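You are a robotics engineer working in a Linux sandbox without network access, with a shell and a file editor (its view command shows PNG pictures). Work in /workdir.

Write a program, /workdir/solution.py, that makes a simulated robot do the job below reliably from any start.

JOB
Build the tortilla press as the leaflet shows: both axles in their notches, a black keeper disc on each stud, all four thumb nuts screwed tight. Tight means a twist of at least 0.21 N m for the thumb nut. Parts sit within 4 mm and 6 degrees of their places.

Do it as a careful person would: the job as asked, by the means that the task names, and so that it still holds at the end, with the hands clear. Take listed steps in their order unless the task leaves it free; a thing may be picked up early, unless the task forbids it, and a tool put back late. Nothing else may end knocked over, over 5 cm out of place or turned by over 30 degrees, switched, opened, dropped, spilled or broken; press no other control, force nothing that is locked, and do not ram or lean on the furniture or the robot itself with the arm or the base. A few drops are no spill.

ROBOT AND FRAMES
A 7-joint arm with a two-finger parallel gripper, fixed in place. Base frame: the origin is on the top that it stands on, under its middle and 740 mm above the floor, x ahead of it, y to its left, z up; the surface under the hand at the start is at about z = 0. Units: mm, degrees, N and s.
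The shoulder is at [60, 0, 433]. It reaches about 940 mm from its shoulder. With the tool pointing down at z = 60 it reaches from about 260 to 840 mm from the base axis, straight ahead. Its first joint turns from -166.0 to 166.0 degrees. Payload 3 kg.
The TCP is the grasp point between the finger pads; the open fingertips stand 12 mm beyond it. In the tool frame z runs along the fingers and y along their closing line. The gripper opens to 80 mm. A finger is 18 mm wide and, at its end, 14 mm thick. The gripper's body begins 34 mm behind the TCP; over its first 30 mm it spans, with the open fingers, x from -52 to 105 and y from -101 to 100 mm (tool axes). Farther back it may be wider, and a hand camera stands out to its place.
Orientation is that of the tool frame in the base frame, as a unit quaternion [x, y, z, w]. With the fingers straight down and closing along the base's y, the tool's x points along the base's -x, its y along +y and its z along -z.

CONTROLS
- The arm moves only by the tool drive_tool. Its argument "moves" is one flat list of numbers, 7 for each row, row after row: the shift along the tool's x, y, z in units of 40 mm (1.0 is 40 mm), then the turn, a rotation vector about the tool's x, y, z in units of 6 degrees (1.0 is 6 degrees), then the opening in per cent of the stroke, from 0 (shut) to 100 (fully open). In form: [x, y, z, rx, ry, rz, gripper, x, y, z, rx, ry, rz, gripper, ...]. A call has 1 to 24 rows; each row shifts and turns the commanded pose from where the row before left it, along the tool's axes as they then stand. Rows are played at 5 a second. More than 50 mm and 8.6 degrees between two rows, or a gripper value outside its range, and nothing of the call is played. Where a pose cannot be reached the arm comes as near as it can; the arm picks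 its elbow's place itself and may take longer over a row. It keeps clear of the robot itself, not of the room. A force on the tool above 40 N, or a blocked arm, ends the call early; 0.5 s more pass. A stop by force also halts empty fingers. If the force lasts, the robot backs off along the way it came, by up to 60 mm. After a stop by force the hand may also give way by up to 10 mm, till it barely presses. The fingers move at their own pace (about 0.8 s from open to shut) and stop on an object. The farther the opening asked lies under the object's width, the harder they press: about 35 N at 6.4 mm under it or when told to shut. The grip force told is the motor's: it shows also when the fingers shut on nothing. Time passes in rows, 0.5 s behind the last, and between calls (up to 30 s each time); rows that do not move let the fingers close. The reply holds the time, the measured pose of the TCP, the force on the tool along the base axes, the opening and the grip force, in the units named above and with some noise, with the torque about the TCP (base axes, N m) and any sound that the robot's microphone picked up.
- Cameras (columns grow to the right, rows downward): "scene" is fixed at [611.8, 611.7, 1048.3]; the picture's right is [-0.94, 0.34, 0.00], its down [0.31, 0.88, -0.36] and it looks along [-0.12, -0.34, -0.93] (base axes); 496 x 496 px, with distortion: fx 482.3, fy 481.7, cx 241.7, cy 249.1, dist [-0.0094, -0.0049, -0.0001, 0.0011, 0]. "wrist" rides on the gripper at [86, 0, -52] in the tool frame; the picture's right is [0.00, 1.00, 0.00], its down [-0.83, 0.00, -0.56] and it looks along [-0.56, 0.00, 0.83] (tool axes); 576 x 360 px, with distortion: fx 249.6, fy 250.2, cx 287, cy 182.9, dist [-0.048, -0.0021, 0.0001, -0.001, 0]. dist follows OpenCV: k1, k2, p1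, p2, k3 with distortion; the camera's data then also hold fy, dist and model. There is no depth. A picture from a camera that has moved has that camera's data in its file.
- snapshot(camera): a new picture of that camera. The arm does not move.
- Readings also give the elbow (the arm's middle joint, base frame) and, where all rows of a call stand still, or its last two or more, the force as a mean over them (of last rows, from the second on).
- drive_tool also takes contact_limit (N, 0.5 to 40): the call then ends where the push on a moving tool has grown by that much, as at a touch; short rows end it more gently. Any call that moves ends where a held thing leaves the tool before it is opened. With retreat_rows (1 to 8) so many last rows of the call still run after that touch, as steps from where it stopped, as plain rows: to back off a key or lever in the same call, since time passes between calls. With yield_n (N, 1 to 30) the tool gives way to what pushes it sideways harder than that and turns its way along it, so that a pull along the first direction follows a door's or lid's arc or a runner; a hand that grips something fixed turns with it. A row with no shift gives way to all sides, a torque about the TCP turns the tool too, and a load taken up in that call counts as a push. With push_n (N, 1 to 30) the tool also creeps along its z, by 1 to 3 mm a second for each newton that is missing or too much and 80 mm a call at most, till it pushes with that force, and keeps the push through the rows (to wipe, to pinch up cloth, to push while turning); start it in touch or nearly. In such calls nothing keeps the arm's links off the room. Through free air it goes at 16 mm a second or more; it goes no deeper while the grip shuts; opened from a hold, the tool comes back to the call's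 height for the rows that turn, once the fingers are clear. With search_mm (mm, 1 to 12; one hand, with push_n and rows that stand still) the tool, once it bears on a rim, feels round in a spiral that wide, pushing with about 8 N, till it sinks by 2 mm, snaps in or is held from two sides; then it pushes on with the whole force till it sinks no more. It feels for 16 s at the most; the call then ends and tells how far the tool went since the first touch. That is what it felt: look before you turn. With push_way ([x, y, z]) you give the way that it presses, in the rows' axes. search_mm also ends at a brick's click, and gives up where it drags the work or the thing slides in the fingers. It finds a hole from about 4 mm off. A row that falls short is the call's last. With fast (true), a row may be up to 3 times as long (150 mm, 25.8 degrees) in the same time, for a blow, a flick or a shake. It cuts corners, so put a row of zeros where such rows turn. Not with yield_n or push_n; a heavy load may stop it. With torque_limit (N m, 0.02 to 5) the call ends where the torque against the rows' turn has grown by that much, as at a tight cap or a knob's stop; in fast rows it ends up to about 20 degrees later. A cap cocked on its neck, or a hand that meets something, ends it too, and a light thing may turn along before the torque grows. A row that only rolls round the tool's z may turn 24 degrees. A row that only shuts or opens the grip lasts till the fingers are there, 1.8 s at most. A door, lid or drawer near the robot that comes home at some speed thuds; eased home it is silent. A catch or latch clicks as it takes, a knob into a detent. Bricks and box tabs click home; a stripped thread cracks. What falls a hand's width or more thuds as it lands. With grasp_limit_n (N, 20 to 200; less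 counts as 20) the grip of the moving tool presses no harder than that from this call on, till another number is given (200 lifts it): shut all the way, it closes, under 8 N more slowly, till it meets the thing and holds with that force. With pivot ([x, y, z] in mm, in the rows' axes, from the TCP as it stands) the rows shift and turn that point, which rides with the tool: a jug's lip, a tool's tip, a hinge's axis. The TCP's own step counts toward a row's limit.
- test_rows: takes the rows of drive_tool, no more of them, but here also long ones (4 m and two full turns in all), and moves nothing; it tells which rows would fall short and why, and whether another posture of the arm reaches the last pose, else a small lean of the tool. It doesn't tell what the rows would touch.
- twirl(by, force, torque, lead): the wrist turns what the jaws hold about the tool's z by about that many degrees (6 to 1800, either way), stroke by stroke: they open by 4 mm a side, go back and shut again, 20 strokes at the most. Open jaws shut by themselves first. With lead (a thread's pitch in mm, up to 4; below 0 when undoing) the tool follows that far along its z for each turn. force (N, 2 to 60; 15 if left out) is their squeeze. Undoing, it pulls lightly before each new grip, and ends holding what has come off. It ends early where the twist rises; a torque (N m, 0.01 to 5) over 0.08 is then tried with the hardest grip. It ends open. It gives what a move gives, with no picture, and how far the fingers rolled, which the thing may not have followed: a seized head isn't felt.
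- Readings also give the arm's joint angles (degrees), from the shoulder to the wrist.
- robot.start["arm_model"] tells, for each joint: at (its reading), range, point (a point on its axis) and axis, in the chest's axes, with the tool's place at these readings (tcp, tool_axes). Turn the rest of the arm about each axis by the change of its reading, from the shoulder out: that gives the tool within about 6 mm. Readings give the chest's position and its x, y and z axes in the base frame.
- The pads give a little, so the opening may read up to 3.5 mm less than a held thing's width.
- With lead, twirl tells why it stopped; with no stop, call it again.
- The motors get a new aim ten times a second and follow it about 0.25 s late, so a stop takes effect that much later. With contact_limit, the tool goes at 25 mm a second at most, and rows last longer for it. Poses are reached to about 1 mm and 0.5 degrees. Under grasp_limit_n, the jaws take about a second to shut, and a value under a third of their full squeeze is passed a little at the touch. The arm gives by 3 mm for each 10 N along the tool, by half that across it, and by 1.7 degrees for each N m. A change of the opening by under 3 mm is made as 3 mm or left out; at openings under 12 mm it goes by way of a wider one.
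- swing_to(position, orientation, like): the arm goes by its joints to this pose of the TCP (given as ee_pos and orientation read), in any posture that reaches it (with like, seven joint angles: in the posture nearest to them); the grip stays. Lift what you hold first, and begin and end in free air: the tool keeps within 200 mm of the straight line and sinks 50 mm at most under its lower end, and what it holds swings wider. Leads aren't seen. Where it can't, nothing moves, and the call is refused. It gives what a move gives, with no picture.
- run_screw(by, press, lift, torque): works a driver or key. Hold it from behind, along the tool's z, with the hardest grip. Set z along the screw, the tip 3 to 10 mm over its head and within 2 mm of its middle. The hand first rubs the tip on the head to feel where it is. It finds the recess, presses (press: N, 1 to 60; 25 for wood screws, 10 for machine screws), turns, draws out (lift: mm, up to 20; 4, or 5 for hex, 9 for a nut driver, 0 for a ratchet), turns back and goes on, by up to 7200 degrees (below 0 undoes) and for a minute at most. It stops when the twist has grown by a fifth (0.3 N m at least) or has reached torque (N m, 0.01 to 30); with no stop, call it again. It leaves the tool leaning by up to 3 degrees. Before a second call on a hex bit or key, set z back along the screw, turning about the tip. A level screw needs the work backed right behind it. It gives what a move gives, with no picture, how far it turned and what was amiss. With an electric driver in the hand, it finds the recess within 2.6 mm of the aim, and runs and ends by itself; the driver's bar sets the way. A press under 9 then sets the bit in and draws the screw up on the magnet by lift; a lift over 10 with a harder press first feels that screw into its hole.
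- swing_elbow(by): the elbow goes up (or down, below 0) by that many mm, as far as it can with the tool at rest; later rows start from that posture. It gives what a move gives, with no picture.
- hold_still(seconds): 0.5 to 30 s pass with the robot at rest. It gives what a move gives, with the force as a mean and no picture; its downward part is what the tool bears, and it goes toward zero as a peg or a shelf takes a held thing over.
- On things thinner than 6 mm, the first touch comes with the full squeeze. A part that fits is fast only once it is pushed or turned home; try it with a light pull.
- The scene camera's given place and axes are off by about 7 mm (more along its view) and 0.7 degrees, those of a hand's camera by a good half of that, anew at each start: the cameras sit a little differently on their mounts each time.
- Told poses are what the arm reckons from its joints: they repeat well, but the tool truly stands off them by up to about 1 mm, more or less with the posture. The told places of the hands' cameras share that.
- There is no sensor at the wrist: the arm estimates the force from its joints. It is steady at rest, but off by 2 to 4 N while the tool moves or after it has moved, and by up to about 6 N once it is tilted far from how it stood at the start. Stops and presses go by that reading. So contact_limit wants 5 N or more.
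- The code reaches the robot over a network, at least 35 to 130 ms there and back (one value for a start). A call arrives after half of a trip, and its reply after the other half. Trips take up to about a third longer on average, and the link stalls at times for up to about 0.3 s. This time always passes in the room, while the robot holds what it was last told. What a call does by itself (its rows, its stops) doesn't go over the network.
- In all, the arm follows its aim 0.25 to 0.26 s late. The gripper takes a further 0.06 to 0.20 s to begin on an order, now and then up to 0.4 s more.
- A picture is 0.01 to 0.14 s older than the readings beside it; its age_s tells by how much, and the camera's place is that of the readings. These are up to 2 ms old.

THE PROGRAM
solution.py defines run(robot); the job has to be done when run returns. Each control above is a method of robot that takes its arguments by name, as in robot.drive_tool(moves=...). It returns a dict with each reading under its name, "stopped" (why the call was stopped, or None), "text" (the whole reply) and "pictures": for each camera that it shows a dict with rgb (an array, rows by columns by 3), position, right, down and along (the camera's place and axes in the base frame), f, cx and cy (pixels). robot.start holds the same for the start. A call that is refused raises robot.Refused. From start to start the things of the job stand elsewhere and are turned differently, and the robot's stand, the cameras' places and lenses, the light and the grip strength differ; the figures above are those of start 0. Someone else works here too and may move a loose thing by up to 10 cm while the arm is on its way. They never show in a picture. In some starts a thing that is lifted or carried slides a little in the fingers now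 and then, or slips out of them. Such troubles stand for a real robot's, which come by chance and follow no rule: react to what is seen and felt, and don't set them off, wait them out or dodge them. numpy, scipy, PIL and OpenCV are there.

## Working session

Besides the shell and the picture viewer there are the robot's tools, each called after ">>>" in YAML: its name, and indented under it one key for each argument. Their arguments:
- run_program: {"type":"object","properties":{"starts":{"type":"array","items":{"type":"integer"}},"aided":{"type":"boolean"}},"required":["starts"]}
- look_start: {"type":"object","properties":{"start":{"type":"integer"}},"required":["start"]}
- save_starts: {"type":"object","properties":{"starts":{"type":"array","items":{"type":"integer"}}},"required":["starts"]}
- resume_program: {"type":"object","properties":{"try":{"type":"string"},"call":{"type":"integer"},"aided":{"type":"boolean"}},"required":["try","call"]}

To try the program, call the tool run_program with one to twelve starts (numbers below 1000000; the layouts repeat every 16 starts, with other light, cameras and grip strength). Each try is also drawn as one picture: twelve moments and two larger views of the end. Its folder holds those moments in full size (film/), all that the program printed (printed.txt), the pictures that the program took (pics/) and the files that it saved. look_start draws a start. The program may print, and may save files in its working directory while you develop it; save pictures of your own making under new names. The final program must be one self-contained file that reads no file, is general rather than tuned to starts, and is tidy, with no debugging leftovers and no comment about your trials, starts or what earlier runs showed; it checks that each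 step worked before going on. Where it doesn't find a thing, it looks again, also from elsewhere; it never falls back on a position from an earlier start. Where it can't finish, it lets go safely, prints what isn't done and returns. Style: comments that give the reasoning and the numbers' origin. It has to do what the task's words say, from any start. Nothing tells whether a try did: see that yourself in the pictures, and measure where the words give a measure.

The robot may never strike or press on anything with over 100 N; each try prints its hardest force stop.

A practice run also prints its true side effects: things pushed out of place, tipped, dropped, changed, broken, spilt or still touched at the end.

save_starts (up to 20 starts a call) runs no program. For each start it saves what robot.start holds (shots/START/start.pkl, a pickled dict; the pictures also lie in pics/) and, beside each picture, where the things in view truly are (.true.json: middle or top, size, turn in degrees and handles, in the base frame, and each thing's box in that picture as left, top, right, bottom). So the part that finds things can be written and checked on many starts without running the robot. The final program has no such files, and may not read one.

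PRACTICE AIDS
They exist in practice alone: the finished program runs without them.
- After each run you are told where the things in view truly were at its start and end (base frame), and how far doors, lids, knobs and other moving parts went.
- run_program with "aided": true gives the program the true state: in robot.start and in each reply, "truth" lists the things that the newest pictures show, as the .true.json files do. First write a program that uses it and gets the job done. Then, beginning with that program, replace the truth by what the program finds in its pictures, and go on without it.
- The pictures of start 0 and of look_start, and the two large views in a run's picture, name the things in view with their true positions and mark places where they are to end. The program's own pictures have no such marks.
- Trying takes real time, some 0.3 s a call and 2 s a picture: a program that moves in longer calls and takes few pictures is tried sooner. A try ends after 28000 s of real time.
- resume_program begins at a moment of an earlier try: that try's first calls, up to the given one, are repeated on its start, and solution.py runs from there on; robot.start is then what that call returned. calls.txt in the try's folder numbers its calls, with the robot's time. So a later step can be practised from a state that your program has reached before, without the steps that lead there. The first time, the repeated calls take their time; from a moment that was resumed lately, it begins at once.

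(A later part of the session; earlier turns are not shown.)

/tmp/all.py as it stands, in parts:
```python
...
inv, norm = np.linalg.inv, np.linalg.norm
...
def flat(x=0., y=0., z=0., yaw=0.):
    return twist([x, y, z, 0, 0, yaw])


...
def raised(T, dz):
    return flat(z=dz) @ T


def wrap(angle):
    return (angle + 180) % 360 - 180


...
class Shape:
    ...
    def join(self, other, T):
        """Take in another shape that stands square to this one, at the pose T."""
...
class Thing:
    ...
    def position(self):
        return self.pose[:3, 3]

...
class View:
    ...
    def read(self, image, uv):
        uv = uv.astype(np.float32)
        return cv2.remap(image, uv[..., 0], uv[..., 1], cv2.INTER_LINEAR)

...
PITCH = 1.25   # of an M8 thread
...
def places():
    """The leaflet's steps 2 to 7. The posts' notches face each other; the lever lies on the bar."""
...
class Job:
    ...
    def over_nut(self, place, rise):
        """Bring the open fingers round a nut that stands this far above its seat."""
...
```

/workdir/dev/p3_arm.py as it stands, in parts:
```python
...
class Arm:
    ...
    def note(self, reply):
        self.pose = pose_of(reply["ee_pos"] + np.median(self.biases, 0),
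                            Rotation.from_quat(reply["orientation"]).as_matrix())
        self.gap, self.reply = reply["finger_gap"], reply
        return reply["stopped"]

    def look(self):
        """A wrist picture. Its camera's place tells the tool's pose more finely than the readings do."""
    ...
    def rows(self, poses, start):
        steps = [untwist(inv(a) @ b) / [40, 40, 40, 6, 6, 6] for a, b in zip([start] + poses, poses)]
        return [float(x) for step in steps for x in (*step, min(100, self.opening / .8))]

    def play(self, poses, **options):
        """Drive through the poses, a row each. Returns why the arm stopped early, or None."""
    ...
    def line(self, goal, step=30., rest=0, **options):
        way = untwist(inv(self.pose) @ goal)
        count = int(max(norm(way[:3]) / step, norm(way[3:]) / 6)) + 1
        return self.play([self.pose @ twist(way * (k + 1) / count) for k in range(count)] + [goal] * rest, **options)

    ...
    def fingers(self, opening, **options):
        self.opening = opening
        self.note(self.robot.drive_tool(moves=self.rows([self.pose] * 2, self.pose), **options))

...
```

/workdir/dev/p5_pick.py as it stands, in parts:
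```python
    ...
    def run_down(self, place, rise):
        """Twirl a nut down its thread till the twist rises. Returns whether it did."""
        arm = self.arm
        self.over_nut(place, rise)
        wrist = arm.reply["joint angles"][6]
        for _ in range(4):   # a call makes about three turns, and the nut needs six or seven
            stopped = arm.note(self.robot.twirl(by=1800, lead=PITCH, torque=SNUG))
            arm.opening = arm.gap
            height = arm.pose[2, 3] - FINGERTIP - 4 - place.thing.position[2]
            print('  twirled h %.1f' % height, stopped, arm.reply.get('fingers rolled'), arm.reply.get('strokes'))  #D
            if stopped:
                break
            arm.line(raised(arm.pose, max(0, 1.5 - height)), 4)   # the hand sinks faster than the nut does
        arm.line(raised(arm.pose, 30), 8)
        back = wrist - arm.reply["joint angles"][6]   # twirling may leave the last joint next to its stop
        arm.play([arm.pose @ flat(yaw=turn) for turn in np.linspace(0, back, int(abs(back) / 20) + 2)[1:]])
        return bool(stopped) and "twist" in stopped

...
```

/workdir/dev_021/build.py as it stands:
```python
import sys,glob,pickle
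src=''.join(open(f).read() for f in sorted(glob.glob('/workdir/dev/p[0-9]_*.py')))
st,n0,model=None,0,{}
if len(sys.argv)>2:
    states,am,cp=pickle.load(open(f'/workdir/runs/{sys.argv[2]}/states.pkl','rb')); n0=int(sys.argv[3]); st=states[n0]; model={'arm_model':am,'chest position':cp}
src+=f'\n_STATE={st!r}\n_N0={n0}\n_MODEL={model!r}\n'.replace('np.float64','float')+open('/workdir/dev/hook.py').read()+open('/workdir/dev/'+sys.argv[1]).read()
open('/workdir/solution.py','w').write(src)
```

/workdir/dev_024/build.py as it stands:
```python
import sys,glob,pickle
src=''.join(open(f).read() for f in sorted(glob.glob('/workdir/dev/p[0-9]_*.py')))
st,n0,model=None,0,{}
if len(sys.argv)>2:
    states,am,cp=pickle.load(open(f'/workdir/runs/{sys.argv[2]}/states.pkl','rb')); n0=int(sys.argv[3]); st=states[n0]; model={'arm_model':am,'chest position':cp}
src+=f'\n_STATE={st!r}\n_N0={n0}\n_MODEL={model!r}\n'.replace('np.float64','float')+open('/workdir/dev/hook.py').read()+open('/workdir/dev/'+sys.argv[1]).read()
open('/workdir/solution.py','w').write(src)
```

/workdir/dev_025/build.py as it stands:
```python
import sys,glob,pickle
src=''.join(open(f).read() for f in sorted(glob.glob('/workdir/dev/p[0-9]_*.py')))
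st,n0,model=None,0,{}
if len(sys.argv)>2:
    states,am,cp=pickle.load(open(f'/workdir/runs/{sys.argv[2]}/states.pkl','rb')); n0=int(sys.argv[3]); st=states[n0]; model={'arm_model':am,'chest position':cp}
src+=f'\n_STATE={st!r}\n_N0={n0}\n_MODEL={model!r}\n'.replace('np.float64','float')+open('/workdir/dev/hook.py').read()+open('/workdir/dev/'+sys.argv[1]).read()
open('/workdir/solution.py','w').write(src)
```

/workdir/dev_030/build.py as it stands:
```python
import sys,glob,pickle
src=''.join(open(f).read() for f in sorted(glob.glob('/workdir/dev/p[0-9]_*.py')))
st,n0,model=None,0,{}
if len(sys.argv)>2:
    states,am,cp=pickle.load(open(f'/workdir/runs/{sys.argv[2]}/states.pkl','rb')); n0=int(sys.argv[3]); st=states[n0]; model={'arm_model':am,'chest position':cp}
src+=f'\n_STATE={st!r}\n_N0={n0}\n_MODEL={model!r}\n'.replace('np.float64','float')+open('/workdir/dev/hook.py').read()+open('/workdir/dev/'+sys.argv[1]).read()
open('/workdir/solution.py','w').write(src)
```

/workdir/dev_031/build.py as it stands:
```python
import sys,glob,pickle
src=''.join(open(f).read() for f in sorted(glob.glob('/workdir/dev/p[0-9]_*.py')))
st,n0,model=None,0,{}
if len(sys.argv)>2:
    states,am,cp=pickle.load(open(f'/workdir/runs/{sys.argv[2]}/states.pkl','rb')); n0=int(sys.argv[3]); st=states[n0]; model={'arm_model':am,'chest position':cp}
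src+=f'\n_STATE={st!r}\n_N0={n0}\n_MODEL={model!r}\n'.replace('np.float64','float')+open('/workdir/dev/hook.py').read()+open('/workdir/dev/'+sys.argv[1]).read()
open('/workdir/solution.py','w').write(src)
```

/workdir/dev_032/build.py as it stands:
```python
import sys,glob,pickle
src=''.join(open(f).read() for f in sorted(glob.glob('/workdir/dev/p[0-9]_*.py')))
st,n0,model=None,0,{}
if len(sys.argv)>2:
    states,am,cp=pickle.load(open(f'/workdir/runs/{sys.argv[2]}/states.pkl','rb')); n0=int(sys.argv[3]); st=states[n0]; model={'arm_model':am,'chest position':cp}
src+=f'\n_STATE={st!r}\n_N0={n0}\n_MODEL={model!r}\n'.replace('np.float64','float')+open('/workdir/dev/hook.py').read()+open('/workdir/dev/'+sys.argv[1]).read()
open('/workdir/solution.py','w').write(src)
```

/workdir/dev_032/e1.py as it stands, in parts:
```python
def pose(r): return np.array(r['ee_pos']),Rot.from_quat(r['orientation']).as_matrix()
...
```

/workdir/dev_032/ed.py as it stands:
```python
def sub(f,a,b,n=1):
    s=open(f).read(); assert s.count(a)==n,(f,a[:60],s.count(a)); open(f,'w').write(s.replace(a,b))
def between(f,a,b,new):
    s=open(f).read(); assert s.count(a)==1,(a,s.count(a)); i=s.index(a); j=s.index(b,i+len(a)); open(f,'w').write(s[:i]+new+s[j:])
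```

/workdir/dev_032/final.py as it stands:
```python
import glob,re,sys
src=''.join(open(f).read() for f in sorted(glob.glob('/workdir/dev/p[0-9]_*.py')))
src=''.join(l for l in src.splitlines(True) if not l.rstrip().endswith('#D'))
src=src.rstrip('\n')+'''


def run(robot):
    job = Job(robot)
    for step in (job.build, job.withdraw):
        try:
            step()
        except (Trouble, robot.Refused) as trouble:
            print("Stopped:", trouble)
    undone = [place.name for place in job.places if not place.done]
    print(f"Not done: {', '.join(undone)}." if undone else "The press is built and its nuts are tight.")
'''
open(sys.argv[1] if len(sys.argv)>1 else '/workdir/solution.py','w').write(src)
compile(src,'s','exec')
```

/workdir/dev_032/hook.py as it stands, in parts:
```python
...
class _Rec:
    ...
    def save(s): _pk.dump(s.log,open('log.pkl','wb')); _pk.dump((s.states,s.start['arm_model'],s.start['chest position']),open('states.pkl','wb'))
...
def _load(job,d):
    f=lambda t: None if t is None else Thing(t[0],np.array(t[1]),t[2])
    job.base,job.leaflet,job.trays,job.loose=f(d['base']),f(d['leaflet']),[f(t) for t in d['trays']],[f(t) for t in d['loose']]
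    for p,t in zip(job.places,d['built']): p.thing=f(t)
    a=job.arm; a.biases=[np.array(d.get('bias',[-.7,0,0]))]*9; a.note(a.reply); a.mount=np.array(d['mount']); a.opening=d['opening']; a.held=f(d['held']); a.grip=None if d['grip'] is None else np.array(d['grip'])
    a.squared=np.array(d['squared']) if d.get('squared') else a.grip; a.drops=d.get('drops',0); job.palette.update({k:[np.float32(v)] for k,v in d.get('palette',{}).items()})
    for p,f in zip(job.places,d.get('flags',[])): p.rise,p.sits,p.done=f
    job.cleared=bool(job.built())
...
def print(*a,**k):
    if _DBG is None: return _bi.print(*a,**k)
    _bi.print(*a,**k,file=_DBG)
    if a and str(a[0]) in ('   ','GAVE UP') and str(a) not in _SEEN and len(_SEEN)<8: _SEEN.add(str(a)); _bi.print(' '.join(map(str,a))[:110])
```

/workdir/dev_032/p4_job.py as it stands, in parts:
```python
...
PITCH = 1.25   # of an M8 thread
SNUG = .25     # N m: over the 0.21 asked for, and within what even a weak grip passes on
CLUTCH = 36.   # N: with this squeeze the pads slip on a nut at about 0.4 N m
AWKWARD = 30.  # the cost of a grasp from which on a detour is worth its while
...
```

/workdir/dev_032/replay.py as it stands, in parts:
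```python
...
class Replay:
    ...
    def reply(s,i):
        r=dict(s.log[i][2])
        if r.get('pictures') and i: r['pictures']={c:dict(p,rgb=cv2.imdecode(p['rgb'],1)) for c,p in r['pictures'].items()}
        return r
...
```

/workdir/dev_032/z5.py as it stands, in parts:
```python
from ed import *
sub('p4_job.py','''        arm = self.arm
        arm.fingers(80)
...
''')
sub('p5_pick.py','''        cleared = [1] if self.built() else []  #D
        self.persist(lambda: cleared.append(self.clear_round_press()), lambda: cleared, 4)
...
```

```bash
cd /workdir/dev; cat /workdir/runs/034_start116/debug.txt; python - <<'E'
import pickle,numpy as np
L=pickle.load(open('/workdir/runs/034_start116/log.pkl','rb'))
for i,(n,k,r) in enumerate(L[:30]):
    if isinstance(r,dict) and 'joint angles' in r: print(i,n,len(k.get('moves',[]))//7,r['ee_pos'],np.round(r['joint angles']).astype(int).tolist(),(r.get('stopped') or '')[:60])
E
```

```text
[123]   plan post cost 51.3 open 58 [0.0, 0.0, 57.0, 0.0, -10.0, 0.0] [5.0, 0.0, 0.0] tilt 11
  take [277.3, 104.9, -0.0] -44.0 score 0.76 last 0.83 tilt 0.0
  gap 46.5 25.2 [-0.1, 0.2, 0.1, -0.1, 0.1, 0.2]
  grip [-0.4, -0.3, -0.8, -2.8, -0.0, 0.9] 0.79 2 46.5
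  winding 436 77
  grip [-0.2, 0.2, 0.1, 0.6, 1.0, -0.1] 0.80 2 46.2
  stop stopped in row 14: the force on the tool changed by as much as was asked; the commanded pose now lie 46.2
  lowered [-0.5, -0.6, 0.0, -0.4, -0.0, -0.4] h 0.1 [0.5, 0.9, 1.7]
  plan post cost 3.3 open 42 [0.0, 2.0, 57.0, 0.0, 0.0, -90.0] [0.0, 0.0, 0.0] tilt 0
  untangled [19.0, 25.0, 1.0, 94.0, 4.0, 50.0, -29.0]
  take [733.3, 245.6, 4.0] 45.1 score 0.88 last 0.87 tilt 0.0
  gap 31.9 25.0 [-0.3, 0.3, -0.3, 0.0, 0.0, -0.4]
  grip [-0.7, 0.0, 0.4, -0.1, 0.3, 0.2] 0.76 2 31.9
  grip [0.5, 0.1, -0.4, 0.1, -0.2, -0.3] 0.82 2 31.9
  base [-0.3, -0.7, -0.3, -0.0, -0.0, -0.1] 0.73 0.73
  grip [-0.3, -0.1, 0.2, -0.0, 0.1, 0.2] 0.83 2 31.9
[163]   stop stopped in row 10: the force on the tool changed by as much as was asked; the commanded pose now lie 31.9
  lowered [-0.0, 0.2, -83.0, 0.1, 0.2, 0.3] h 83.0 [0.9, 0.7, -0.4]
  rocked [-0.8, 0.0, -67.1, -0.2, 0.3, 0.3] [-0.3, -0.7, 0.5]
  rocked [-0.6, -0.1, -50.4, -0.2, 0.3, 0.3] [-1.1, 1.0, 1.4]
  rocked [-0.3, 0.6, -36.7, -0.0, 0.3, 0.3] [-0.7, -2.2, 0.4]
  grip [0.0, 0.0, -0.1, 0.0, 1.1, -0.2] 0.81 2 31.9
  grip [0.2, -0.0, -0.2, 0.0, -0.1, -0.0] 0.82 2 31.9
  base [-0.0, -0.3, -0.0, -0.0, -0.0, 0.0] 0.74 0.73
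  grip [-0.1, 0.0, 0.1, -0.0, 0.1, -0.1] 0.83 2 31.9
[174]   stop stopped in row 21: the force on the tool changed by as much as was asked; the commanded pose now lie 31.9
  lowered [0.7, 0.3, -0.6, 0.1, 0.0, -0.5] h 0.5 [-0.1, 0.9, 1.3]
[178]   base [0.5, 0.2, 0.2, -0.0, -0.0, 0.2] 0.79 0.78
  placed [-0.4, 0.0, 0.0, -0.0, 0.7, 0.0] 0.79
[180] [180] 0 start 0 [379.8, 372.3, 158.6] [14, 26, 31, 137, -34, 24, -16] 
1 drive_tool 23 [430.4, 207.6, 130.0] [36, 21, -7, 146, -30, 17, 103] 
3 drive_tool 24 [275.7, 110.8, 85.0] [69, 30, -35, 173, -24, -15, 104] 
4 drive_tool 1 [275.8, 110.8, 85.0] [69, 30, -35, 173, -24, -15, 104] 
6 drive_tool 1 [274.9, 110.3, 84.0] [70, 30, -35, 173, -23, -16, 104] 
7 drive_tool 11 [277.1, 105.3, 56.2] [64, 38, -28, 170, -18, -21, 102] 
8 drive_tool 2 [277.2, 105.4, 56.9] [64, 38, -28, 170, -18, -21, 102] 
9 drive_tool 6 [276.7, 105.2, 81.1] [66, 31, -32, 173, -18, -17, 100] 
11 drive_tool 24 [294.4, 125.5, 292.9] [77, -41, -54, 164, -33, 68, 34] 
12 drive_tool 24 [576.7, 235.5, 309.8] [154, -37, -117, 106, -43, 80, 9] 
13 drive_tool 24 [689.9, 239.7, 107.3] [155, -68, -127, 96, -74, 48, 22] 
14 drive_tool 5 [731.6, 248.1, 99.8] [158, -74, -126, 86, -74, 48, 9] 
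16 drive_tool 8 [732.5, 246.5, 67.7] [158, -78, -127, 83, -75, 45, 8] 
17 drive_tool 14 [732.7, 246.0, 60.3] [158, -79, -128, 82, -75, 45, 8] stopped in row 14: the force on the tool changed by as much 
18 drive_tool 2 [732.7, 246.1, 60.3] [158, -79, -128, 82, -75, 45, 8] 
19 drive_tool 4 [728.6, 243.3, 84.8] [156, -76, -126, 86, -75, 46, 9] 
20 drive_tool 12 [727.5, 243.2, 380.1] [146, -55, -104, 90, -57, 67, 2] 
21 swing_to 0 [728.0, 242.7, 379.9] [19, 25, 1, 94, 4, 50, -29] 
22 drive_tool 23 [730.3, 247.8, 136.2] [28, 53, -10, 83, 12, 46, 58] 
24 drive_tool 8 [731.7, 247.1, 88.5] [28, 59, -9, 80, 12, 42, 59] 
26 drive_tool 11 [732.0, 247.4, 61.4] [27, 62, -9, 78, 12, 41, 59] 
27 drive_tool 2 [731.9, 247.4, 61.3] [27, 62, -9, 78, 12, 41, 59] 
28 drive_tool 6 [731.6, 247.3, 85.9] [28, 59, -9, 80, 12, 42, 59] 
```

```bash
cd /workdir/dev; cat e6.py; cat a10.py; ls /workdir/runs | grep ^015; cat /workdir/runs/015*/printed.txt | head -70; grep -n "twirled\|tighten" /workdir/runs/032_start108/debug.txt; tail -3 /workdir/runs/032_start108/debug.txt; tail -3 /workdir/runs/032_start108/calls.txt
```

```text
def run(robot):
    rec=_Rec(robot)
    try:
        job=Job(rec); _load(job,_STATE); arm=job.arm; place=job.places[9]; arm.held=None; arm.opening=44.8
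        axis=job.base.pose@place.poses[0]
        T=flat(*axis[:2,3],71+12+3.5,yaw_of(arm.pose))@DOWN
        arm.line(T,2,1); arm.settle(T); arm.look(); arm.fingers(0)
        def show(tag):
            t=[t for t in arm.reply.get('truth',[]) if t['name']=='thumb nut' and t['centre'][2]>40]
            return f"{yaw_of(arm.pose):.0f}/{t[0]['yaw'] if t else 0:.0f}:{arm.reply['ft_torque'][2]:.2f}"
        print(show(''),arm.gap)
        for d,n in ((-4,12),(3,22)):
            out=[]
            for k in range(n):
                arm.play([arm.pose@flat(yaw=d)]); out.append(show(''))
                if abs(arm.reply['ft_torque'][2])>.9: break
            print(' '.join(out))
        arm.fingers(45); print(show(''))
    finally: rec.save()
from dbg import *
import collections
for name in sys.argv[1:]:
    U=Run(name); L=U.R.log; out=[]
    for i,(n,k,r) in enumerate(L):
        if k.get('torque_limit'):
            a,b=L[i-1][2],L[i+1][2]
            out.append('%.2f>%.2f>%.2f%s'%(a['ft_torque'][2],r['ft_torque'][2],b['ft_torque'][2],'*' if r['stopped'] else ''))
            f=r['gripper_force']
    print(name,f,*out)
015_start0
-90/-72:0.01 28.6
-87/-71:-0.26 -82/-67:-0.13 -78/-63:-0.11 -74/-59:-0.12 -70/-55:-0.16 -66/-51:-0.03 -62/-47:0.01 -58/-43:-0.08 -54/-39:-0.05 -50/-35:0.09 -46/-31:0.06 -42/-27:0.03
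-45/-30:0.09 -48/-33:-0.03 -51/-36:-0.02 -54/-39:0.00 -57/-42:0.00 -60/-45:-0.05 -63/-48:0.08 -66/-51:-0.08 -69/-54:0.11 -72/-57:0.09 -75/-60:0.09 -78/-63:0.09 -81/-66:0.10 -84/-69:0.24 -86/-71:0.21 -90/-73:0.32 -92/-75:0.30 -95/-78:0.47 -98/-78:0.26 -102/-78:0.32 -105/-78:0.27 -107/-79:0.23
-108/-79:-0.02
135:  twirled h 4.3 None 1020.0 7
136:  twirled h 1.0 None 900.0 6
137:  twirled h 1.5 the twist at the wrist rose to the torque asked for 234.0 4
151:  twirled h 3.6 None 1030.0 7
152:  twirled h 0.8 None 900.0 6
153:  twirled h 0.5 the twist at the wrist rose to the torque asked for 260.0 4
167:  twirled h 3.5 None 1040.0 7
168:  twirled h 0.2 None 900.0 6
169:  twirled h -0.2 the twist at the wrist rose to the torque asked for 293.0 6
184:  twirled h 3.6 None 1050.0 7
185:  twirled h 0.4 None 900.0 6
186:  twirled h 0.5 the twist at the wrist rose to the torque asked for 224.0 4
190:  tighten 28.9 20.0 0.0 turned 45 None
192:  tighten 29.6 20.1 -0.12 turned 45 None
194:  tighten 28.9 20.3 0.17 turned 45 None
196:  tighten 29.6 20.1 0.07 turned 45 None
  review nut [0.2, -0.2, -0.2, -0.6, 0.1, 0.0] 0.86
  review nut [0.0, 0.0, -0.1, 0.4, 0.8, 0.0] 0.87
[434] 434 1340.6 s snapshot
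435 1343.5 s drive_tool
436 1344.9 s drive_tool
```

```bash
cd /workdir/dev; python - <<'E'
import json,glob
f=sorted(glob.glob('/workdir/shots/*/pics/*wrist.true.json'))[:1] or sorted(glob.glob('/workdir/shots/*/*.true.json'))[:1]
print(f, open(f[0]).read()[:600])
E
cat > e11.py <<'E'
def run(robot):
    rec=_Rec(robot); rec.quiet=True; data=[]
    try:
        job=Job(rec); _load(job,_STATE); arm=job.arm; arm.held=None
        for place in (job.places[9],job.places[10],job.places[11],job.places[12]):
            job.over_nut(place,0); arm.look()
            def yaw():
                t=[t for t in arm.reply.get('truth',[]) if t['name']=='thumb nut' and norm(np.array(t['centre'][:2])-place.thing.position[:2])<10]
                return t[0]['yaw'] if t else np.nan
            arm.fingers(0); y0=yaw(); rows=[(0,0,0,arm.reply['ft_torque'][2])]; T0=arm.pose; a=0
            for d,n in ((-6,6),(2,21),(-6,6),(2,21)):
                for k in range(n):
                    a+=d; T=T0@flat(yaw=a); arm.play([T]*3); rows.append((d,a,wrap(y0-yaw()),arm.reply['ft_torque'][2]))
            data.append(rows); print(place.name,arm.gap,arm.reply['gripper_force'],y0)
            arm.fingers(40); arm.line(raised(arm.pose,30),8)
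    finally:
        _pk.dump(data,open('torque.pkl','wb')); rec.save()
E
python build.py e11.py 032_start108 434
```

```text
['/workdir/shots/0/pics/000_wrist.true.json'] {"time_s": 0.0, "things": [{"name": "press base", "centre": [525.0, 264.0, 59.0], "size": [256.0, 180.0, 117.0], "yaw": -178.0, "tilt": 0, "foot_top_z": [0.0, 117.0], "box": [156, 205, 261, 308]}, {"name": "hinge yoke", "centre": [825.0, 145.0, 17.0], "size": [36.0, 168.0, 26.0], "yaw": -89.0, "tilt": 0, "foot_top_z": [4.0, 30.0], "box": [177, 300, 205, 337]}, {"name": "top plate", "centre": [822.0, 305.0, 26.0], "size": [196.0, 160.0, 44.0], "yaw": -179.0, "tilt": 0, "foot_top_z": [4.0, 48.0], "box": [213, 297, 274, 340]}, {"name": "lever post", "centre": [314.0, 144.0, 36.0], "size": [32.0, 
```

>>> resume_program:
  try: "032_start108"
  call: 434
  aided: true

```text
start 108: the program ran to its end; ended at 1662 s after 273 calls; force stops 0; side effects: none; picture: runs/035_start108/film.png
truly, at the start (base frame, mm): press base middle [493.0, 332.0, 59.0], turned -179.0 degrees; hinge yoke middle [517.0, 186.0, 13.0], turned -103.0 degrees; top plate middle [825.0, 357.0, 26.0], turned 93.0 degrees; lever post middle [272.0, 217.0, 36.0], turned 38.0 degrees; lever post middle [-36.0, 274.0, 32.0], turned -95.0 degrees; press lever middle [70.0, 328.0, 15.0], turned -90.0 degrees; keeper disc middle [386.0, 185.0, 5.0], turned 27.0 degrees; keeper disc middle [200.0, 296.0, 9.0], turned -180.0 degrees; keeper disc middle [549.0, 472.0, 5.0], turned 70.0 degrees; keeper disc middle [212.0, 373.0, 9.0], turned -103.0 degrees; thumb nut middle [99.0, 520.0, 8.0], turned -91.0 degrees; thumb nut middle [436.0, 464.0, 8.0], turned 49.0 degrees; thumb nut middle [282.0, 409.0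, 12.0], turned -6.0 degrees; thumb nut middle [130.0, 331.0, 12.0], turned 180.0 degrees; small parts tray middle [170.0, 326.0, 5.0], turned -180.0 degrees
truly, at the end (base frame, mm): press base middle [492.0, 331.0, 59.0], turned -179.0 degrees; hinge yoke middle [595.0, 333.0, 49.0], turned -179.0 degrees; top plate middle [509.0, 331.0, 58.0], turned -179.0 degrees; lever post middle [388.0, 366.0, 64.0], turned 1.0 degrees; lever post middle [389.0, 292.0, 64.0], turned -179.0 degrees; press lever middle [484.0, 331.0, 91.0], turned -179.0 degrees; keeper disc middle [389.0, 285.0, 100.0], turned 59.0 degrees; keeper disc middle [597.0, 266.0, 66.0], turned -103.0 degrees; keeper disc middle [387.0, 373.0, 100.0], turned 71.0 degrees; keeper disc middle [594.0, 399.0, 66.0], turned -72.0 degrees; thumb nut middle [597.0, 267.0, 78.0], turned -108.0 degrees; thumb nut middle [389.0, 285.0, 112.0], turned 29.0 degrees; thumb nut middle [387.0, 373.0, 112.0], turned 83.0 degrees; thumb nut middle [595.0, 399.0, 78.0], turned -167.0 degrees; tortilla press leaflet middle [436.0, 28.0, 133.0], turned -180.0 degrees; small parts tray middle [170.0, 326.0, 5.0], turned -180.0 degrees
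```

```bash
cd /workdir/dev; export OMP_NUM_THREADS=1 OPENBLAS_NUM_THREADS=1; cat /workdir/runs/035_start108/debug.txt; python - <<'E'
import pickle,numpy as np
D=pickle.load(open('/workdir/runs/035_start108/torque.pkl','rb'))
for rows in D:
    print(' '.join(f'{a:.0f}/{y:.0f}:{t:.2f}' for d,a,y,t in rows)); print()
E
```

```text
  base [-0.1, 0.2, 0.4, 0.0, -0.0, -0.2] 0.52 0.52
thumb nut on short stud 1 28.9 20.2 -170.0
  base [0.4, 0.3, 0.1, 0.0, 0.0, 0.1] 0.55 0.55
thumb nut on short stud 2 29.2 19.6 -110.0
  base [-0.5, -0.7, -1.1, -0.0, 0.0, 0.1] 0.64 0.64
thumb nut on tall stud 1 28.6 19.8 83.0
  base [0.4, -0.2, 0.4, 0.0, 0.0, -0.1] 0.67 0.67
thumb nut on tall stud 2 29.6 19.8 26.0
0/0:-0.17 -6/-1:-0.24 -12/-1:-0.12 -18/-1:-0.16 -24/-5:-0.17 -30/-11:-0.19 -36/-17:-0.18 -34/-15:-0.11 -32/-13:-0.07 -30/-11:0.03 -28/-10:-0.14 -26/-8:0.04 -24/-6:-0.04 -22/-5:0.08 -20/-3:-0.05 -18/-2:0.13 -16/-2:0.03 -14/-2:-0.02 -12/-2:0.02 -10/-1:-0.04 -8/-1:0.03 -6/-1:-0.06 -4/-1:-0.13 -2/-1:0.00 0/-1:-0.12 2/-1:-0.09 4/-1:-0.25 6/-1:-0.25 0/-2:-0.12 -6/-2:-0.21 -12/-2:-0.17 -18/-2:-0.04 -24/-4:-0.34 -30/-10:-0.25 -28/-10:-0.01 -26/-8:-0.02 -24/-7:-0.15 -22/-5:0.00 -20/-4:-0.09 -18/-4:-0.04 -16/-4:0.00 -14/-3:-0.02 -12/-3:-0.04 -10/-3:-0.06 -8/-3:0.09 -6/-3:-0.03 -4/-3:-0.13 -2/-3:-0.16 0/-3:-0.01 2/-3:-0.18 4/-3:-0.12 6/-3:-0.22 8/-3:0.00 10/-3:-0.02 12/-3:0.03

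0/0:-0.23 -6/-6:-0.34 -12/-12:-0.21 -18/-18:-0.13 -24/-24:-0.13 -30/-30:-0.23 -36/-36:-0.20 -34/-34:-0.09 -32/-32:0.04 -30/-30:-0.01 -28/-28:-0.06 -26/-26:-0.06 -24/-24:-0.05 -22/-23:-0.08 -20/-20:-0.14 -18/-19:-0.21 -16/-17:-0.16 -14/-15:-0.04 -12/-13:-0.02 -10/-11:-0.17 -8/-10:-0.05 -6/-8:0.09 -4/-6:0.05 -2/-4:0.07 0/-3:0.06 2/-2:0.00 4/-2:-0.02 6/-2:-0.01 0/-2:-0.21 -6/-6:-0.08 -12/-13:-0.14 -18/-18:-0.27 -24/-24:-0.07 -30/-30:-0.13 -28/-29:-0.15 -26/-27:-0.05 -24/-25:-0.09 -22/-23:-0.16 -20/-21:-0.15 -18/-19:-0.14 -16/-17:-0.12 -14/-15:-0.04 -12/-13:-0.05 -10/-12:-0.14 -8/-10:0.07 -6/-8:0.00 -4/-6:0.00 -2/-5:0.21 0/-3:0.09 2/-2:0.00 4/-2:0.02 6/-2:0.07 8/-2:0.01 10/-2:-0.09 12/-2:-0.05

0/0:-0.18 -6/0:-0.03 -12/0:0.01 -18/0:-0.19 -24/-1:-0.26 -30/-6:-0.15 -36/-12:-0.24 -34/-12:-0.10 -32/-12:0.08 -30/-10:0.03 -28/-9:0.04 -26/-7:0.10 -24/-6:-0.02 -22/-4:0.05 -20/-2:0.16 -18/-1:0.25 -16/-1:0.09 -14/-1:0.04 -12/-1:0.04 -10/-1:-0.10 -8/-1:0.02 -6/-1:0.12 -4/-1:0.02 -2/-1:0.00 0/-1:0.04 2/-1:-0.03 4/-1:-0.16 6/-1:-0.15 0/-1:-0.07 -6/-1:-0.24 -12/-1:-0.18 -18/-1:-0.04 -24/-4:-0.15 -30/-10:-0.10 -28/-9:0.01 -26/-7:0.04 -24/-5:0.02 -22/-4:-0.02 -20/-2:0.09 -18/-1:0.03 -16/-1:0.01 -14/-1:0.04 -12/-1:0.06 -10/0:-0.08 -8/0:-0.06 -6/0:-0.05 -4/0:-0.11 -2/0:-0.05 0/0:-0.15 2/0:-0.17 4/0:-0.13 6/0:-0.15 8/0:-0.20 10/0:0.01 12/0:0.11

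0/0:-0.20 -6/-5:-0.23 -12/-11:-0.15 -18/-17:-0.21 -24/-23:-0.04 -30/-29:-0.19 -36/-35:-0.19 -34/-33:-0.16 -32/-31:-0.13 -30/-29:-0.07 -28/-27:-0.08 -26/-25:-0.15 -24/-24:-0.04 -22/-21:-0.13 -20/-20:-0.11 -18/-18:-0.09 -16/-16:0.00 -14/-14:0.08 -12/-12:0.03 -10/-10:-0.07 -8/-9:0.00 -6/-7:-0.01 -4/-6:0.10 -2/-5:0.06 0/-5:0.17 2/-5:0.01 4/-4:0.00 6/-4:0.10 0/-4:-0.16 -6/-5:-0.24 -12/-11:-0.23 -18/-17:-0.23 -24/-23:-0.24 -30/-29:-0.19 -28/-27:-0.15 -26/-25:-0.03 -24/-23:-0.04 -22/-21:-0.06 -20/-19:-0.07 -18/-18:0.04 -16/-16:-0.05 -14/-14:-0.10 -12/-12:0.04 -10/-10:-0.04 -8/-8:0.05 -6/-7:0.05 -4/-5:0.07 -2/-4:0.11 0/-3:0.05 2/-3:0.00 4/-3:0.06 6/-3:0.04 8/-3:0.04 10/-3:0.08 12/-3:0.02
```

```bash
cd /workdir/dev; export OMP_NUM_THREADS=1 OPENBLAS_NUM_THREADS=1; python - <<'E'
import pickle,numpy as np
D=pickle.load(open('/workdir/runs/035_start108/torque.pkl','rb'))
P=[]
for n,rows in enumerate(D):
    R=np.array(rows,float)
    for i in range(2,len(R)):
        if R[i,0]>0 and R[i-1,0]>0 and R[i,2]-R[i-1,2]>=1 and (R[i,2]-R[i-2,2]>=2 or R[i-2,0]<0): P.append((n,R[i,2],R[i,3]))
P=np.array(P)
for lo in range(-36,2,3):
    m=(P[:,1]>=lo)&(P[:,1]<lo+3)
    if m.any(): print(lo,lo+2,m.sum(),'%.3f +- %.3f'%(P[m,2].mean(),P[m,2].std()/np.sqrt(m.sum())))
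best=[]
for t0 in np.arange(-30,-3,1.):
    A=np.c_[np.ones(len(P)),np.maximum(0,P[:,1]-t0)]; x,res=np.linalg.lstsq(A,P[:,2],rcond=None)[:2]; best.append((res[0],t0,x[1],-t0*x[1]))
print(np.round(sorted(best)[:6],3))
L=pickle.load(open('/workdir/runs/032_start108/log.pkl','rb'))
for n,k,r in L:
    if n=='twirl' and r['stopped']: print(r['text'][:700].replace('\n',' | ')); print()
E
```

```text
-33 -31 2 -0.045 +- 0.060
-30 -28 3 -0.047 +- 0.015
-27 -25 6 -0.077 +- 0.016
-24 -22 5 -0.074 +- 0.020
-21 -19 8 -0.126 +- 0.016
-18 -16 6 -0.063 +- 0.028
-15 -13 7 -0.034 +- 0.020
-12 -10 11 -0.037 +- 0.024
-9 -7 12 0.019 +- 0.018
-6 -4 16 0.041 +- 0.017
-3 -1 11 0.074 +- 0.024
[[ 3.91e-01 -1.70e+01  1.00e-02  1.76e-01]
 [ 3.93e-01 -1.80e+01  1.00e-02  1.74e-01]
 [ 3.93e-01 -1.90e+01  9.00e-03  1.74e-01]
 [ 3.94e-01 -1.60e+01  1.10e-02  1.76e-01]
 [ 3.97e-01 -1.50e+01  1.20e-02  1.77e-01]
 [ 3.97e-01 -2.00e+01  9.00e-03  1.73e-01]]
t: 640.4 | ee_pos: [595.7, 399.5, 87.6] | orientation: [-0.668, 0.744, 0.001, 0.0] | force: [0.4, 1.4, 0.1] | mean force: [0.31, 1.36, 0.18] | ft_torque: [-0.08, 0.03, -0.06] | finger_gap: 44.9 | gripper_force: 0.1 | joint angles: [21.7, 52.9, 16.2, 94.3, -22.0, 36.0, -34.1] | elbow: [330.1, 131.9, 559.9] | chest position: [-0.0, 0.0, 433.0] | chest axes: [[1.0, 0.0, 0.0], [0.0, 1.0, 0.0], [0.0, 0.0, 1.0]] | fingers rolled: 234.0 | strokes: 4 | stopped: the twist at the wrist rose to the torque asked for

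t: 850.1 | ee_pos: [598.3, 266.9, 87.2] | orientation: [-0.451, 0.893, 0.002, 0.007] | force: [-0.8, 0.6, -0.6] | mean force: [-0.82, 0.61, -0.61] | ft_torque: [0.04, -0.16, -0.14] | finger_gap: 44.5 | gripper_force: 0.0 | joint angles: [16.3, 43.5, 9.1, 112.2, -14.8, 24.6, -17.3] | elbow: [322.0, 90.1, 606.2] | chest position: [-0.0, 0.0, 433.0] | chest axes: [[1.0, 0.0, 0.0], [0.0, 1.0, 0.0], [0.0, 0.0, 1.0]] | fingers rolled: 260.0 | strokes: 4 | stopped: the twist at the wrist rose to the torque asked for

t: 1063.0 | ee_pos: [387.2, 372.9, 121.0] | orientation: [-0.559, 0.829, 0.001, -0.007] | force: [-0.2, -2.0, 0.5] | mean force: [0.07, -1.57, 0.53] | ft_torque: [0.26, 0.06, -0.09] | finger_gap: 45.6 | gripper_force: 0.1 | joint angles: [35.9, 28.7, 10.4, 134.8, -15.4, 18.2, -8.3] | elbow: [232.1, 143.1, 671.1] | chest position: [-0.0, 0.0, 433.0] | chest axes: [[1.0, 0.0, 0.0], [0.0, 1.0, 0.0], [0.0, 0.0, 1.0]] | fingers rolled: 293.0 | strokes: 6 | stopped: the twist at the wrist rose to the torque asked for

t: 1260.2 | ee_pos: [389.1, 284.5, 121.6] | orientation: [-0.577, 0.817, 0.003, 0.003] | force: [0.1, 1.4, 1.0] | mean force: [0.08, 1.31, 1.0] | ft_torque: [-0.08, 0.04, -0.23] | finger_gap: 44.5 | gripper_force: 0.1 | joint angles: [30.8, 23.2, 7.0, 146.9, -14.2, 10.0, -19.3] | elbow: [226.0, 111.1, 691.0] | chest position: [-0.0, 0.0, 433.0] | chest axes: [[1.0, 0.0, 0.0], [0.0, 1.0, 0.0], [0.0, 0.0, 1.0]] | fingers rolled: 224.0 | strokes: 4 | stopped: the twist at the wrist rose to the torque asked for
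```

```bash
cd /workdir/dev; cat > e12.py <<'E'
def run(robot):
    rec=_Rec(robot); rec.quiet=True
    try:
        job=Job(rec); _load(job,_STATE); arm=job.arm; arm.held=None
        for place in (job.places[10],job.places[12]):
            def yaw():
                r=rec.snapshot(camera='wrist')
                t=[t for t in r.get('truth',[]) if t['name']=='thumb nut' and norm(np.array(t['centre'][:2])-place.thing.position[:2])<10]
                return t[0]['yaw'] if t else np.nan
            job.over_nut(place,0); y0=yaw(); T0=arm.pose.copy()
            arm.fingers(0); arm.play([T0@flat(yaw=-6*k) for k in range(1,11)]); arm.fingers(40)
            arm.play([T0@flat(yaw=-60+20*k) for k in range(1,4)])
            print(place.name,'loosened to',wrap(y0-yaw()))
            for torque in (.1,.15,.21,.25,.3,.35,.5):
                wrist=arm.reply['joint angles'][6]
                stopped=arm.note(rec.twirl(by=120,lead=PITCH,torque=torque)); r=arm.reply; arm.opening=arm.gap
                print(torque,'nut at',wrap(y0-yaw()),'rolled',r.get('fingers rolled'),r.get('strokes'),stopped)
                back=wrist-arm.reply['joint angles'][6]
                arm.play([arm.pose@flat(yaw=t) for t in np.linspace(0,back,int(abs(back)/20)+2)[1:]]); arm.line(T0,4,1)
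            arm.line(raised(arm.pose,30),8)
    finally: rec.save()
E
python build.py e12.py 032_start108 434
```

```text
(no output)
```

>>> resume_program:
  try: "032_start108"
  call: 434
  aided: true

```text
start 108: the program ran to its end; ended at 1570 s after 84 calls; force stops 0; side effects: none; picture: runs/036_start108/film.png
truly, at the start (base frame, mm): press base middle [493.0, 332.0, 59.0], turned -179.0 degrees; hinge yoke middle [517.0, 186.0, 13.0], turned -103.0 degrees; top plate middle [825.0, 357.0, 26.0], turned 93.0 degrees; lever post middle [272.0, 217.0, 36.0], turned 38.0 degrees; lever post middle [-36.0, 274.0, 32.0], turned -95.0 degrees; press lever middle [70.0, 328.0, 15.0], turned -90.0 degrees; keeper disc middle [386.0, 185.0, 5.0], turned 27.0 degrees; keeper disc middle [200.0, 296.0, 9.0], turned -180.0 degrees; keeper disc middle [549.0, 472.0, 5.0], turned 70.0 degrees; keeper disc middle [212.0, 373.0, 9.0], turned -103.0 degrees; thumb nut middle [99.0, 520.0, 8.0], turned -91.0 degrees; thumb nut middle [436.0, 464.0, 8.0], turned 49.0 degrees; thumb nut middle [282.0, 409.0, 12.0], turned -6.0 degrees; thumb nut middle [130.0, 331.0, 12.0], turned 180.0 degrees; small parts tray middle [170.0, 326.0, 5.0], turned -180.0 degrees
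truly, at the end (base frame, mm): press base middle [492.0, 330.0, 59.0], turned -179.0 degrees; hinge yoke middle [595.0, 332.0, 49.0], turned -179.0 degrees; top plate middle [509.0, 331.0, 58.0], turned -179.0 degrees; lever post middle [388.0, 365.0, 64.0], turned 1.0 degrees; lever post middle [388.0, 291.0, 64.0], turned -179.0 degrees; press lever middle [484.0, 330.0, 91.0], turned -179.0 degrees; keeper disc middle [389.0, 285.0, 100.0], turned 59.0 degrees; keeper disc middle [597.0, 265.0, 66.0], turned -103.0 degrees; keeper disc middle [387.0, 372.0, 100.0], turned 71.0 degrees; keeper disc middle [594.0, 398.0, 66.0], turned -72.0 degrees; thumb nut middle [597.0, 266.0, 78.0], turned -112.0 degrees; thumb nut middle [389.0, 284.0, 112.0], turned 26.0 degrees; thumb nut middle [387.0, 372.0, 112.0], turned 83.0 degrees; thumb nut middle [595.0, 397.0, 78.0], turned -170.0 degrees; tortilla press leaflet middle [436.0, 28.0, 133.0], turned -180.0 degrees; small parts tray middle [170.0, 326.0, 5.0], turned -180.0 degrees
```

```bash
cat /workdir/runs/036_start108/debug.txt
```

```text
  base [0.4, 0.5, 0.4, 0.0, 0.0, -0.1] 0.57 0.58
thumb nut on short stud 2 loosened to -60.0
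0.1 nut at -17.0 rolled 32.0 2 the twist at the wrist rose to the torque asked for
0.15 nut at -11.0 rolled 18.0 2 the twist at the wrist rose to the torque asked for
0.21 nut at -2.0 rolled 22.0 2 the twist at the wrist rose to the torque asked for
0.25 nut at 0.0 rolled 1.0 2 the twist at the wrist rose to the torque asked for
0.3 nut at 0.0 rolled 120.0 2 None
0.35 nut at 1.0 rolled 120.0 2 None
0.5 nut at 2.0 rolled 120.0 2 None
  base [-0.6, -0.2, -0.5, 0.0, 0.0, -0.2] 0.66 0.66
thumb nut on tall stud 2 loosened to -29.0
0.1 nut at -18.0 rolled 2.0 2 the twist at the wrist rose to the torque asked for
0.15 nut at -13.0 rolled 2.0 2 the twist at the wrist rose to the torque asked for
0.21 nut at -8.0 rolled 17.0 2 the twist at the wrist rose to the torque asked for
0.25 nut at -2.0 rolled 22.0 2 the twist at the wrist rose to the torque asked for
0.3 nut at -2.0 rolled 120.0 2 None
0.35 nut at 0.0 rolled 120.0 2 None
0.5 nut at 0.0 rolled 120.0 2 None
```

```bash
cd /workdir/dev; export OMP_NUM_THREADS=1 OPENBLAS_NUM_THREADS=1; python - <<'E'
from ed import *
sub('p4_job.py','''SNUG = .25     # N m: over the 0.21 asked for, and within what even a weak grip passes on
''','''SNUG = .25     # N m: over the 0.21 asked for, and within what a grip of 20 N passes on
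BARELY = .22   # N m: will do where the grip is weaker still
''')
sub('p5_pick.py','''        for _ in range(4):   # a call makes about three turns, and the nut needs six or seven
            stopped = arm.note(self.robot.twirl(by=1800, lead=PITCH, torque=SNUG))''','''        for torque in [SNUG] * 4 + [BARELY]:   # a call makes about three turns, and the nut needs six or seven
            stopped = arm.note(self.robot.twirl(by=1800, lead=PITCH, torque=torque))''')
E
python final.py; cd ..; awk 'length>120' solution.py; grep -nE '#D|_mark|print\(' solution.py; wc -l solution.py; python -m pyflakes solution.py 2>&1 | head; python -c "import solution"; cp solution.py dev/final_037.py; head -60 solution.py
```

```text
2225:                print("   ", trouble)
2245:            print(place.name)
2270:            print("Stopped:", trouble)
2272:    print(f"Not done: {', '.join(undone)}." if undone else "The press is built and its nuts are tight.")
2272 solution.py
python3.13: No module named pyflakes
"""Build the tortilla press in the leaflet's order: yoke, top plate, posts, lever, discs, nuts.

Every part is found by matching a wire model of it to the pictures. The wrist camera's mount is
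calibrated on the press base first. Grasps are chosen by their clearance from all that is known.
A held part is measured again in the fingers, against the base, just before it is set down, and
looked at once more in its place. A part that was moved or fell is searched for and taken anew.

Units are mm, degrees and N. A pose is a 4 x 4 matrix.
"""
import contextlib
import copy
import functools
import itertools

import cv2
import numpy as np
from scipy.ndimage import gaussian_filter
from scipy.spatial import cKDTree
from scipy.spatial.transform import Rotation

inv, norm = np.linalg.inv, np.linalg.norm


# ---------------------------------------------------------------------------------------- poses

def pose_of(position=(0, 0, 0), rotation=np.eye(3)):
    T = np.eye(4)
    T[:3, :3], T[:3, 3] = rotation, position
    return T


def twist(v):
    """The pose made of a shift v[:3] and a rotation vector v[3:]."""
    return pose_of(v[:3], Rotation.from_rotvec(v[3:], degrees=True).as_matrix())


def untwist(T):
    return np.r_[T[:3, 3], Rotation.from_matrix(T[:3, :3]).as_rotvec(degrees=True)]


def flat(x=0., y=0., z=0., yaw=0.):
    return twist([x, y, z, 0, 0, yaw])


def apply(T, points):
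    return points @ T[:3, :3].T + T[:3, 3]


def raised(T, dz):
    return flat(z=dz) @ T


def wrap(angle):
    return (angle + 180) % 360 - 180


def yaw_of(T):
    """Heading of a pose's y axis, so that it serves for parts and for the downward tool alike."""
    return np.degrees(np.arctan2(-T[0, 1], T[1, 1]))
```

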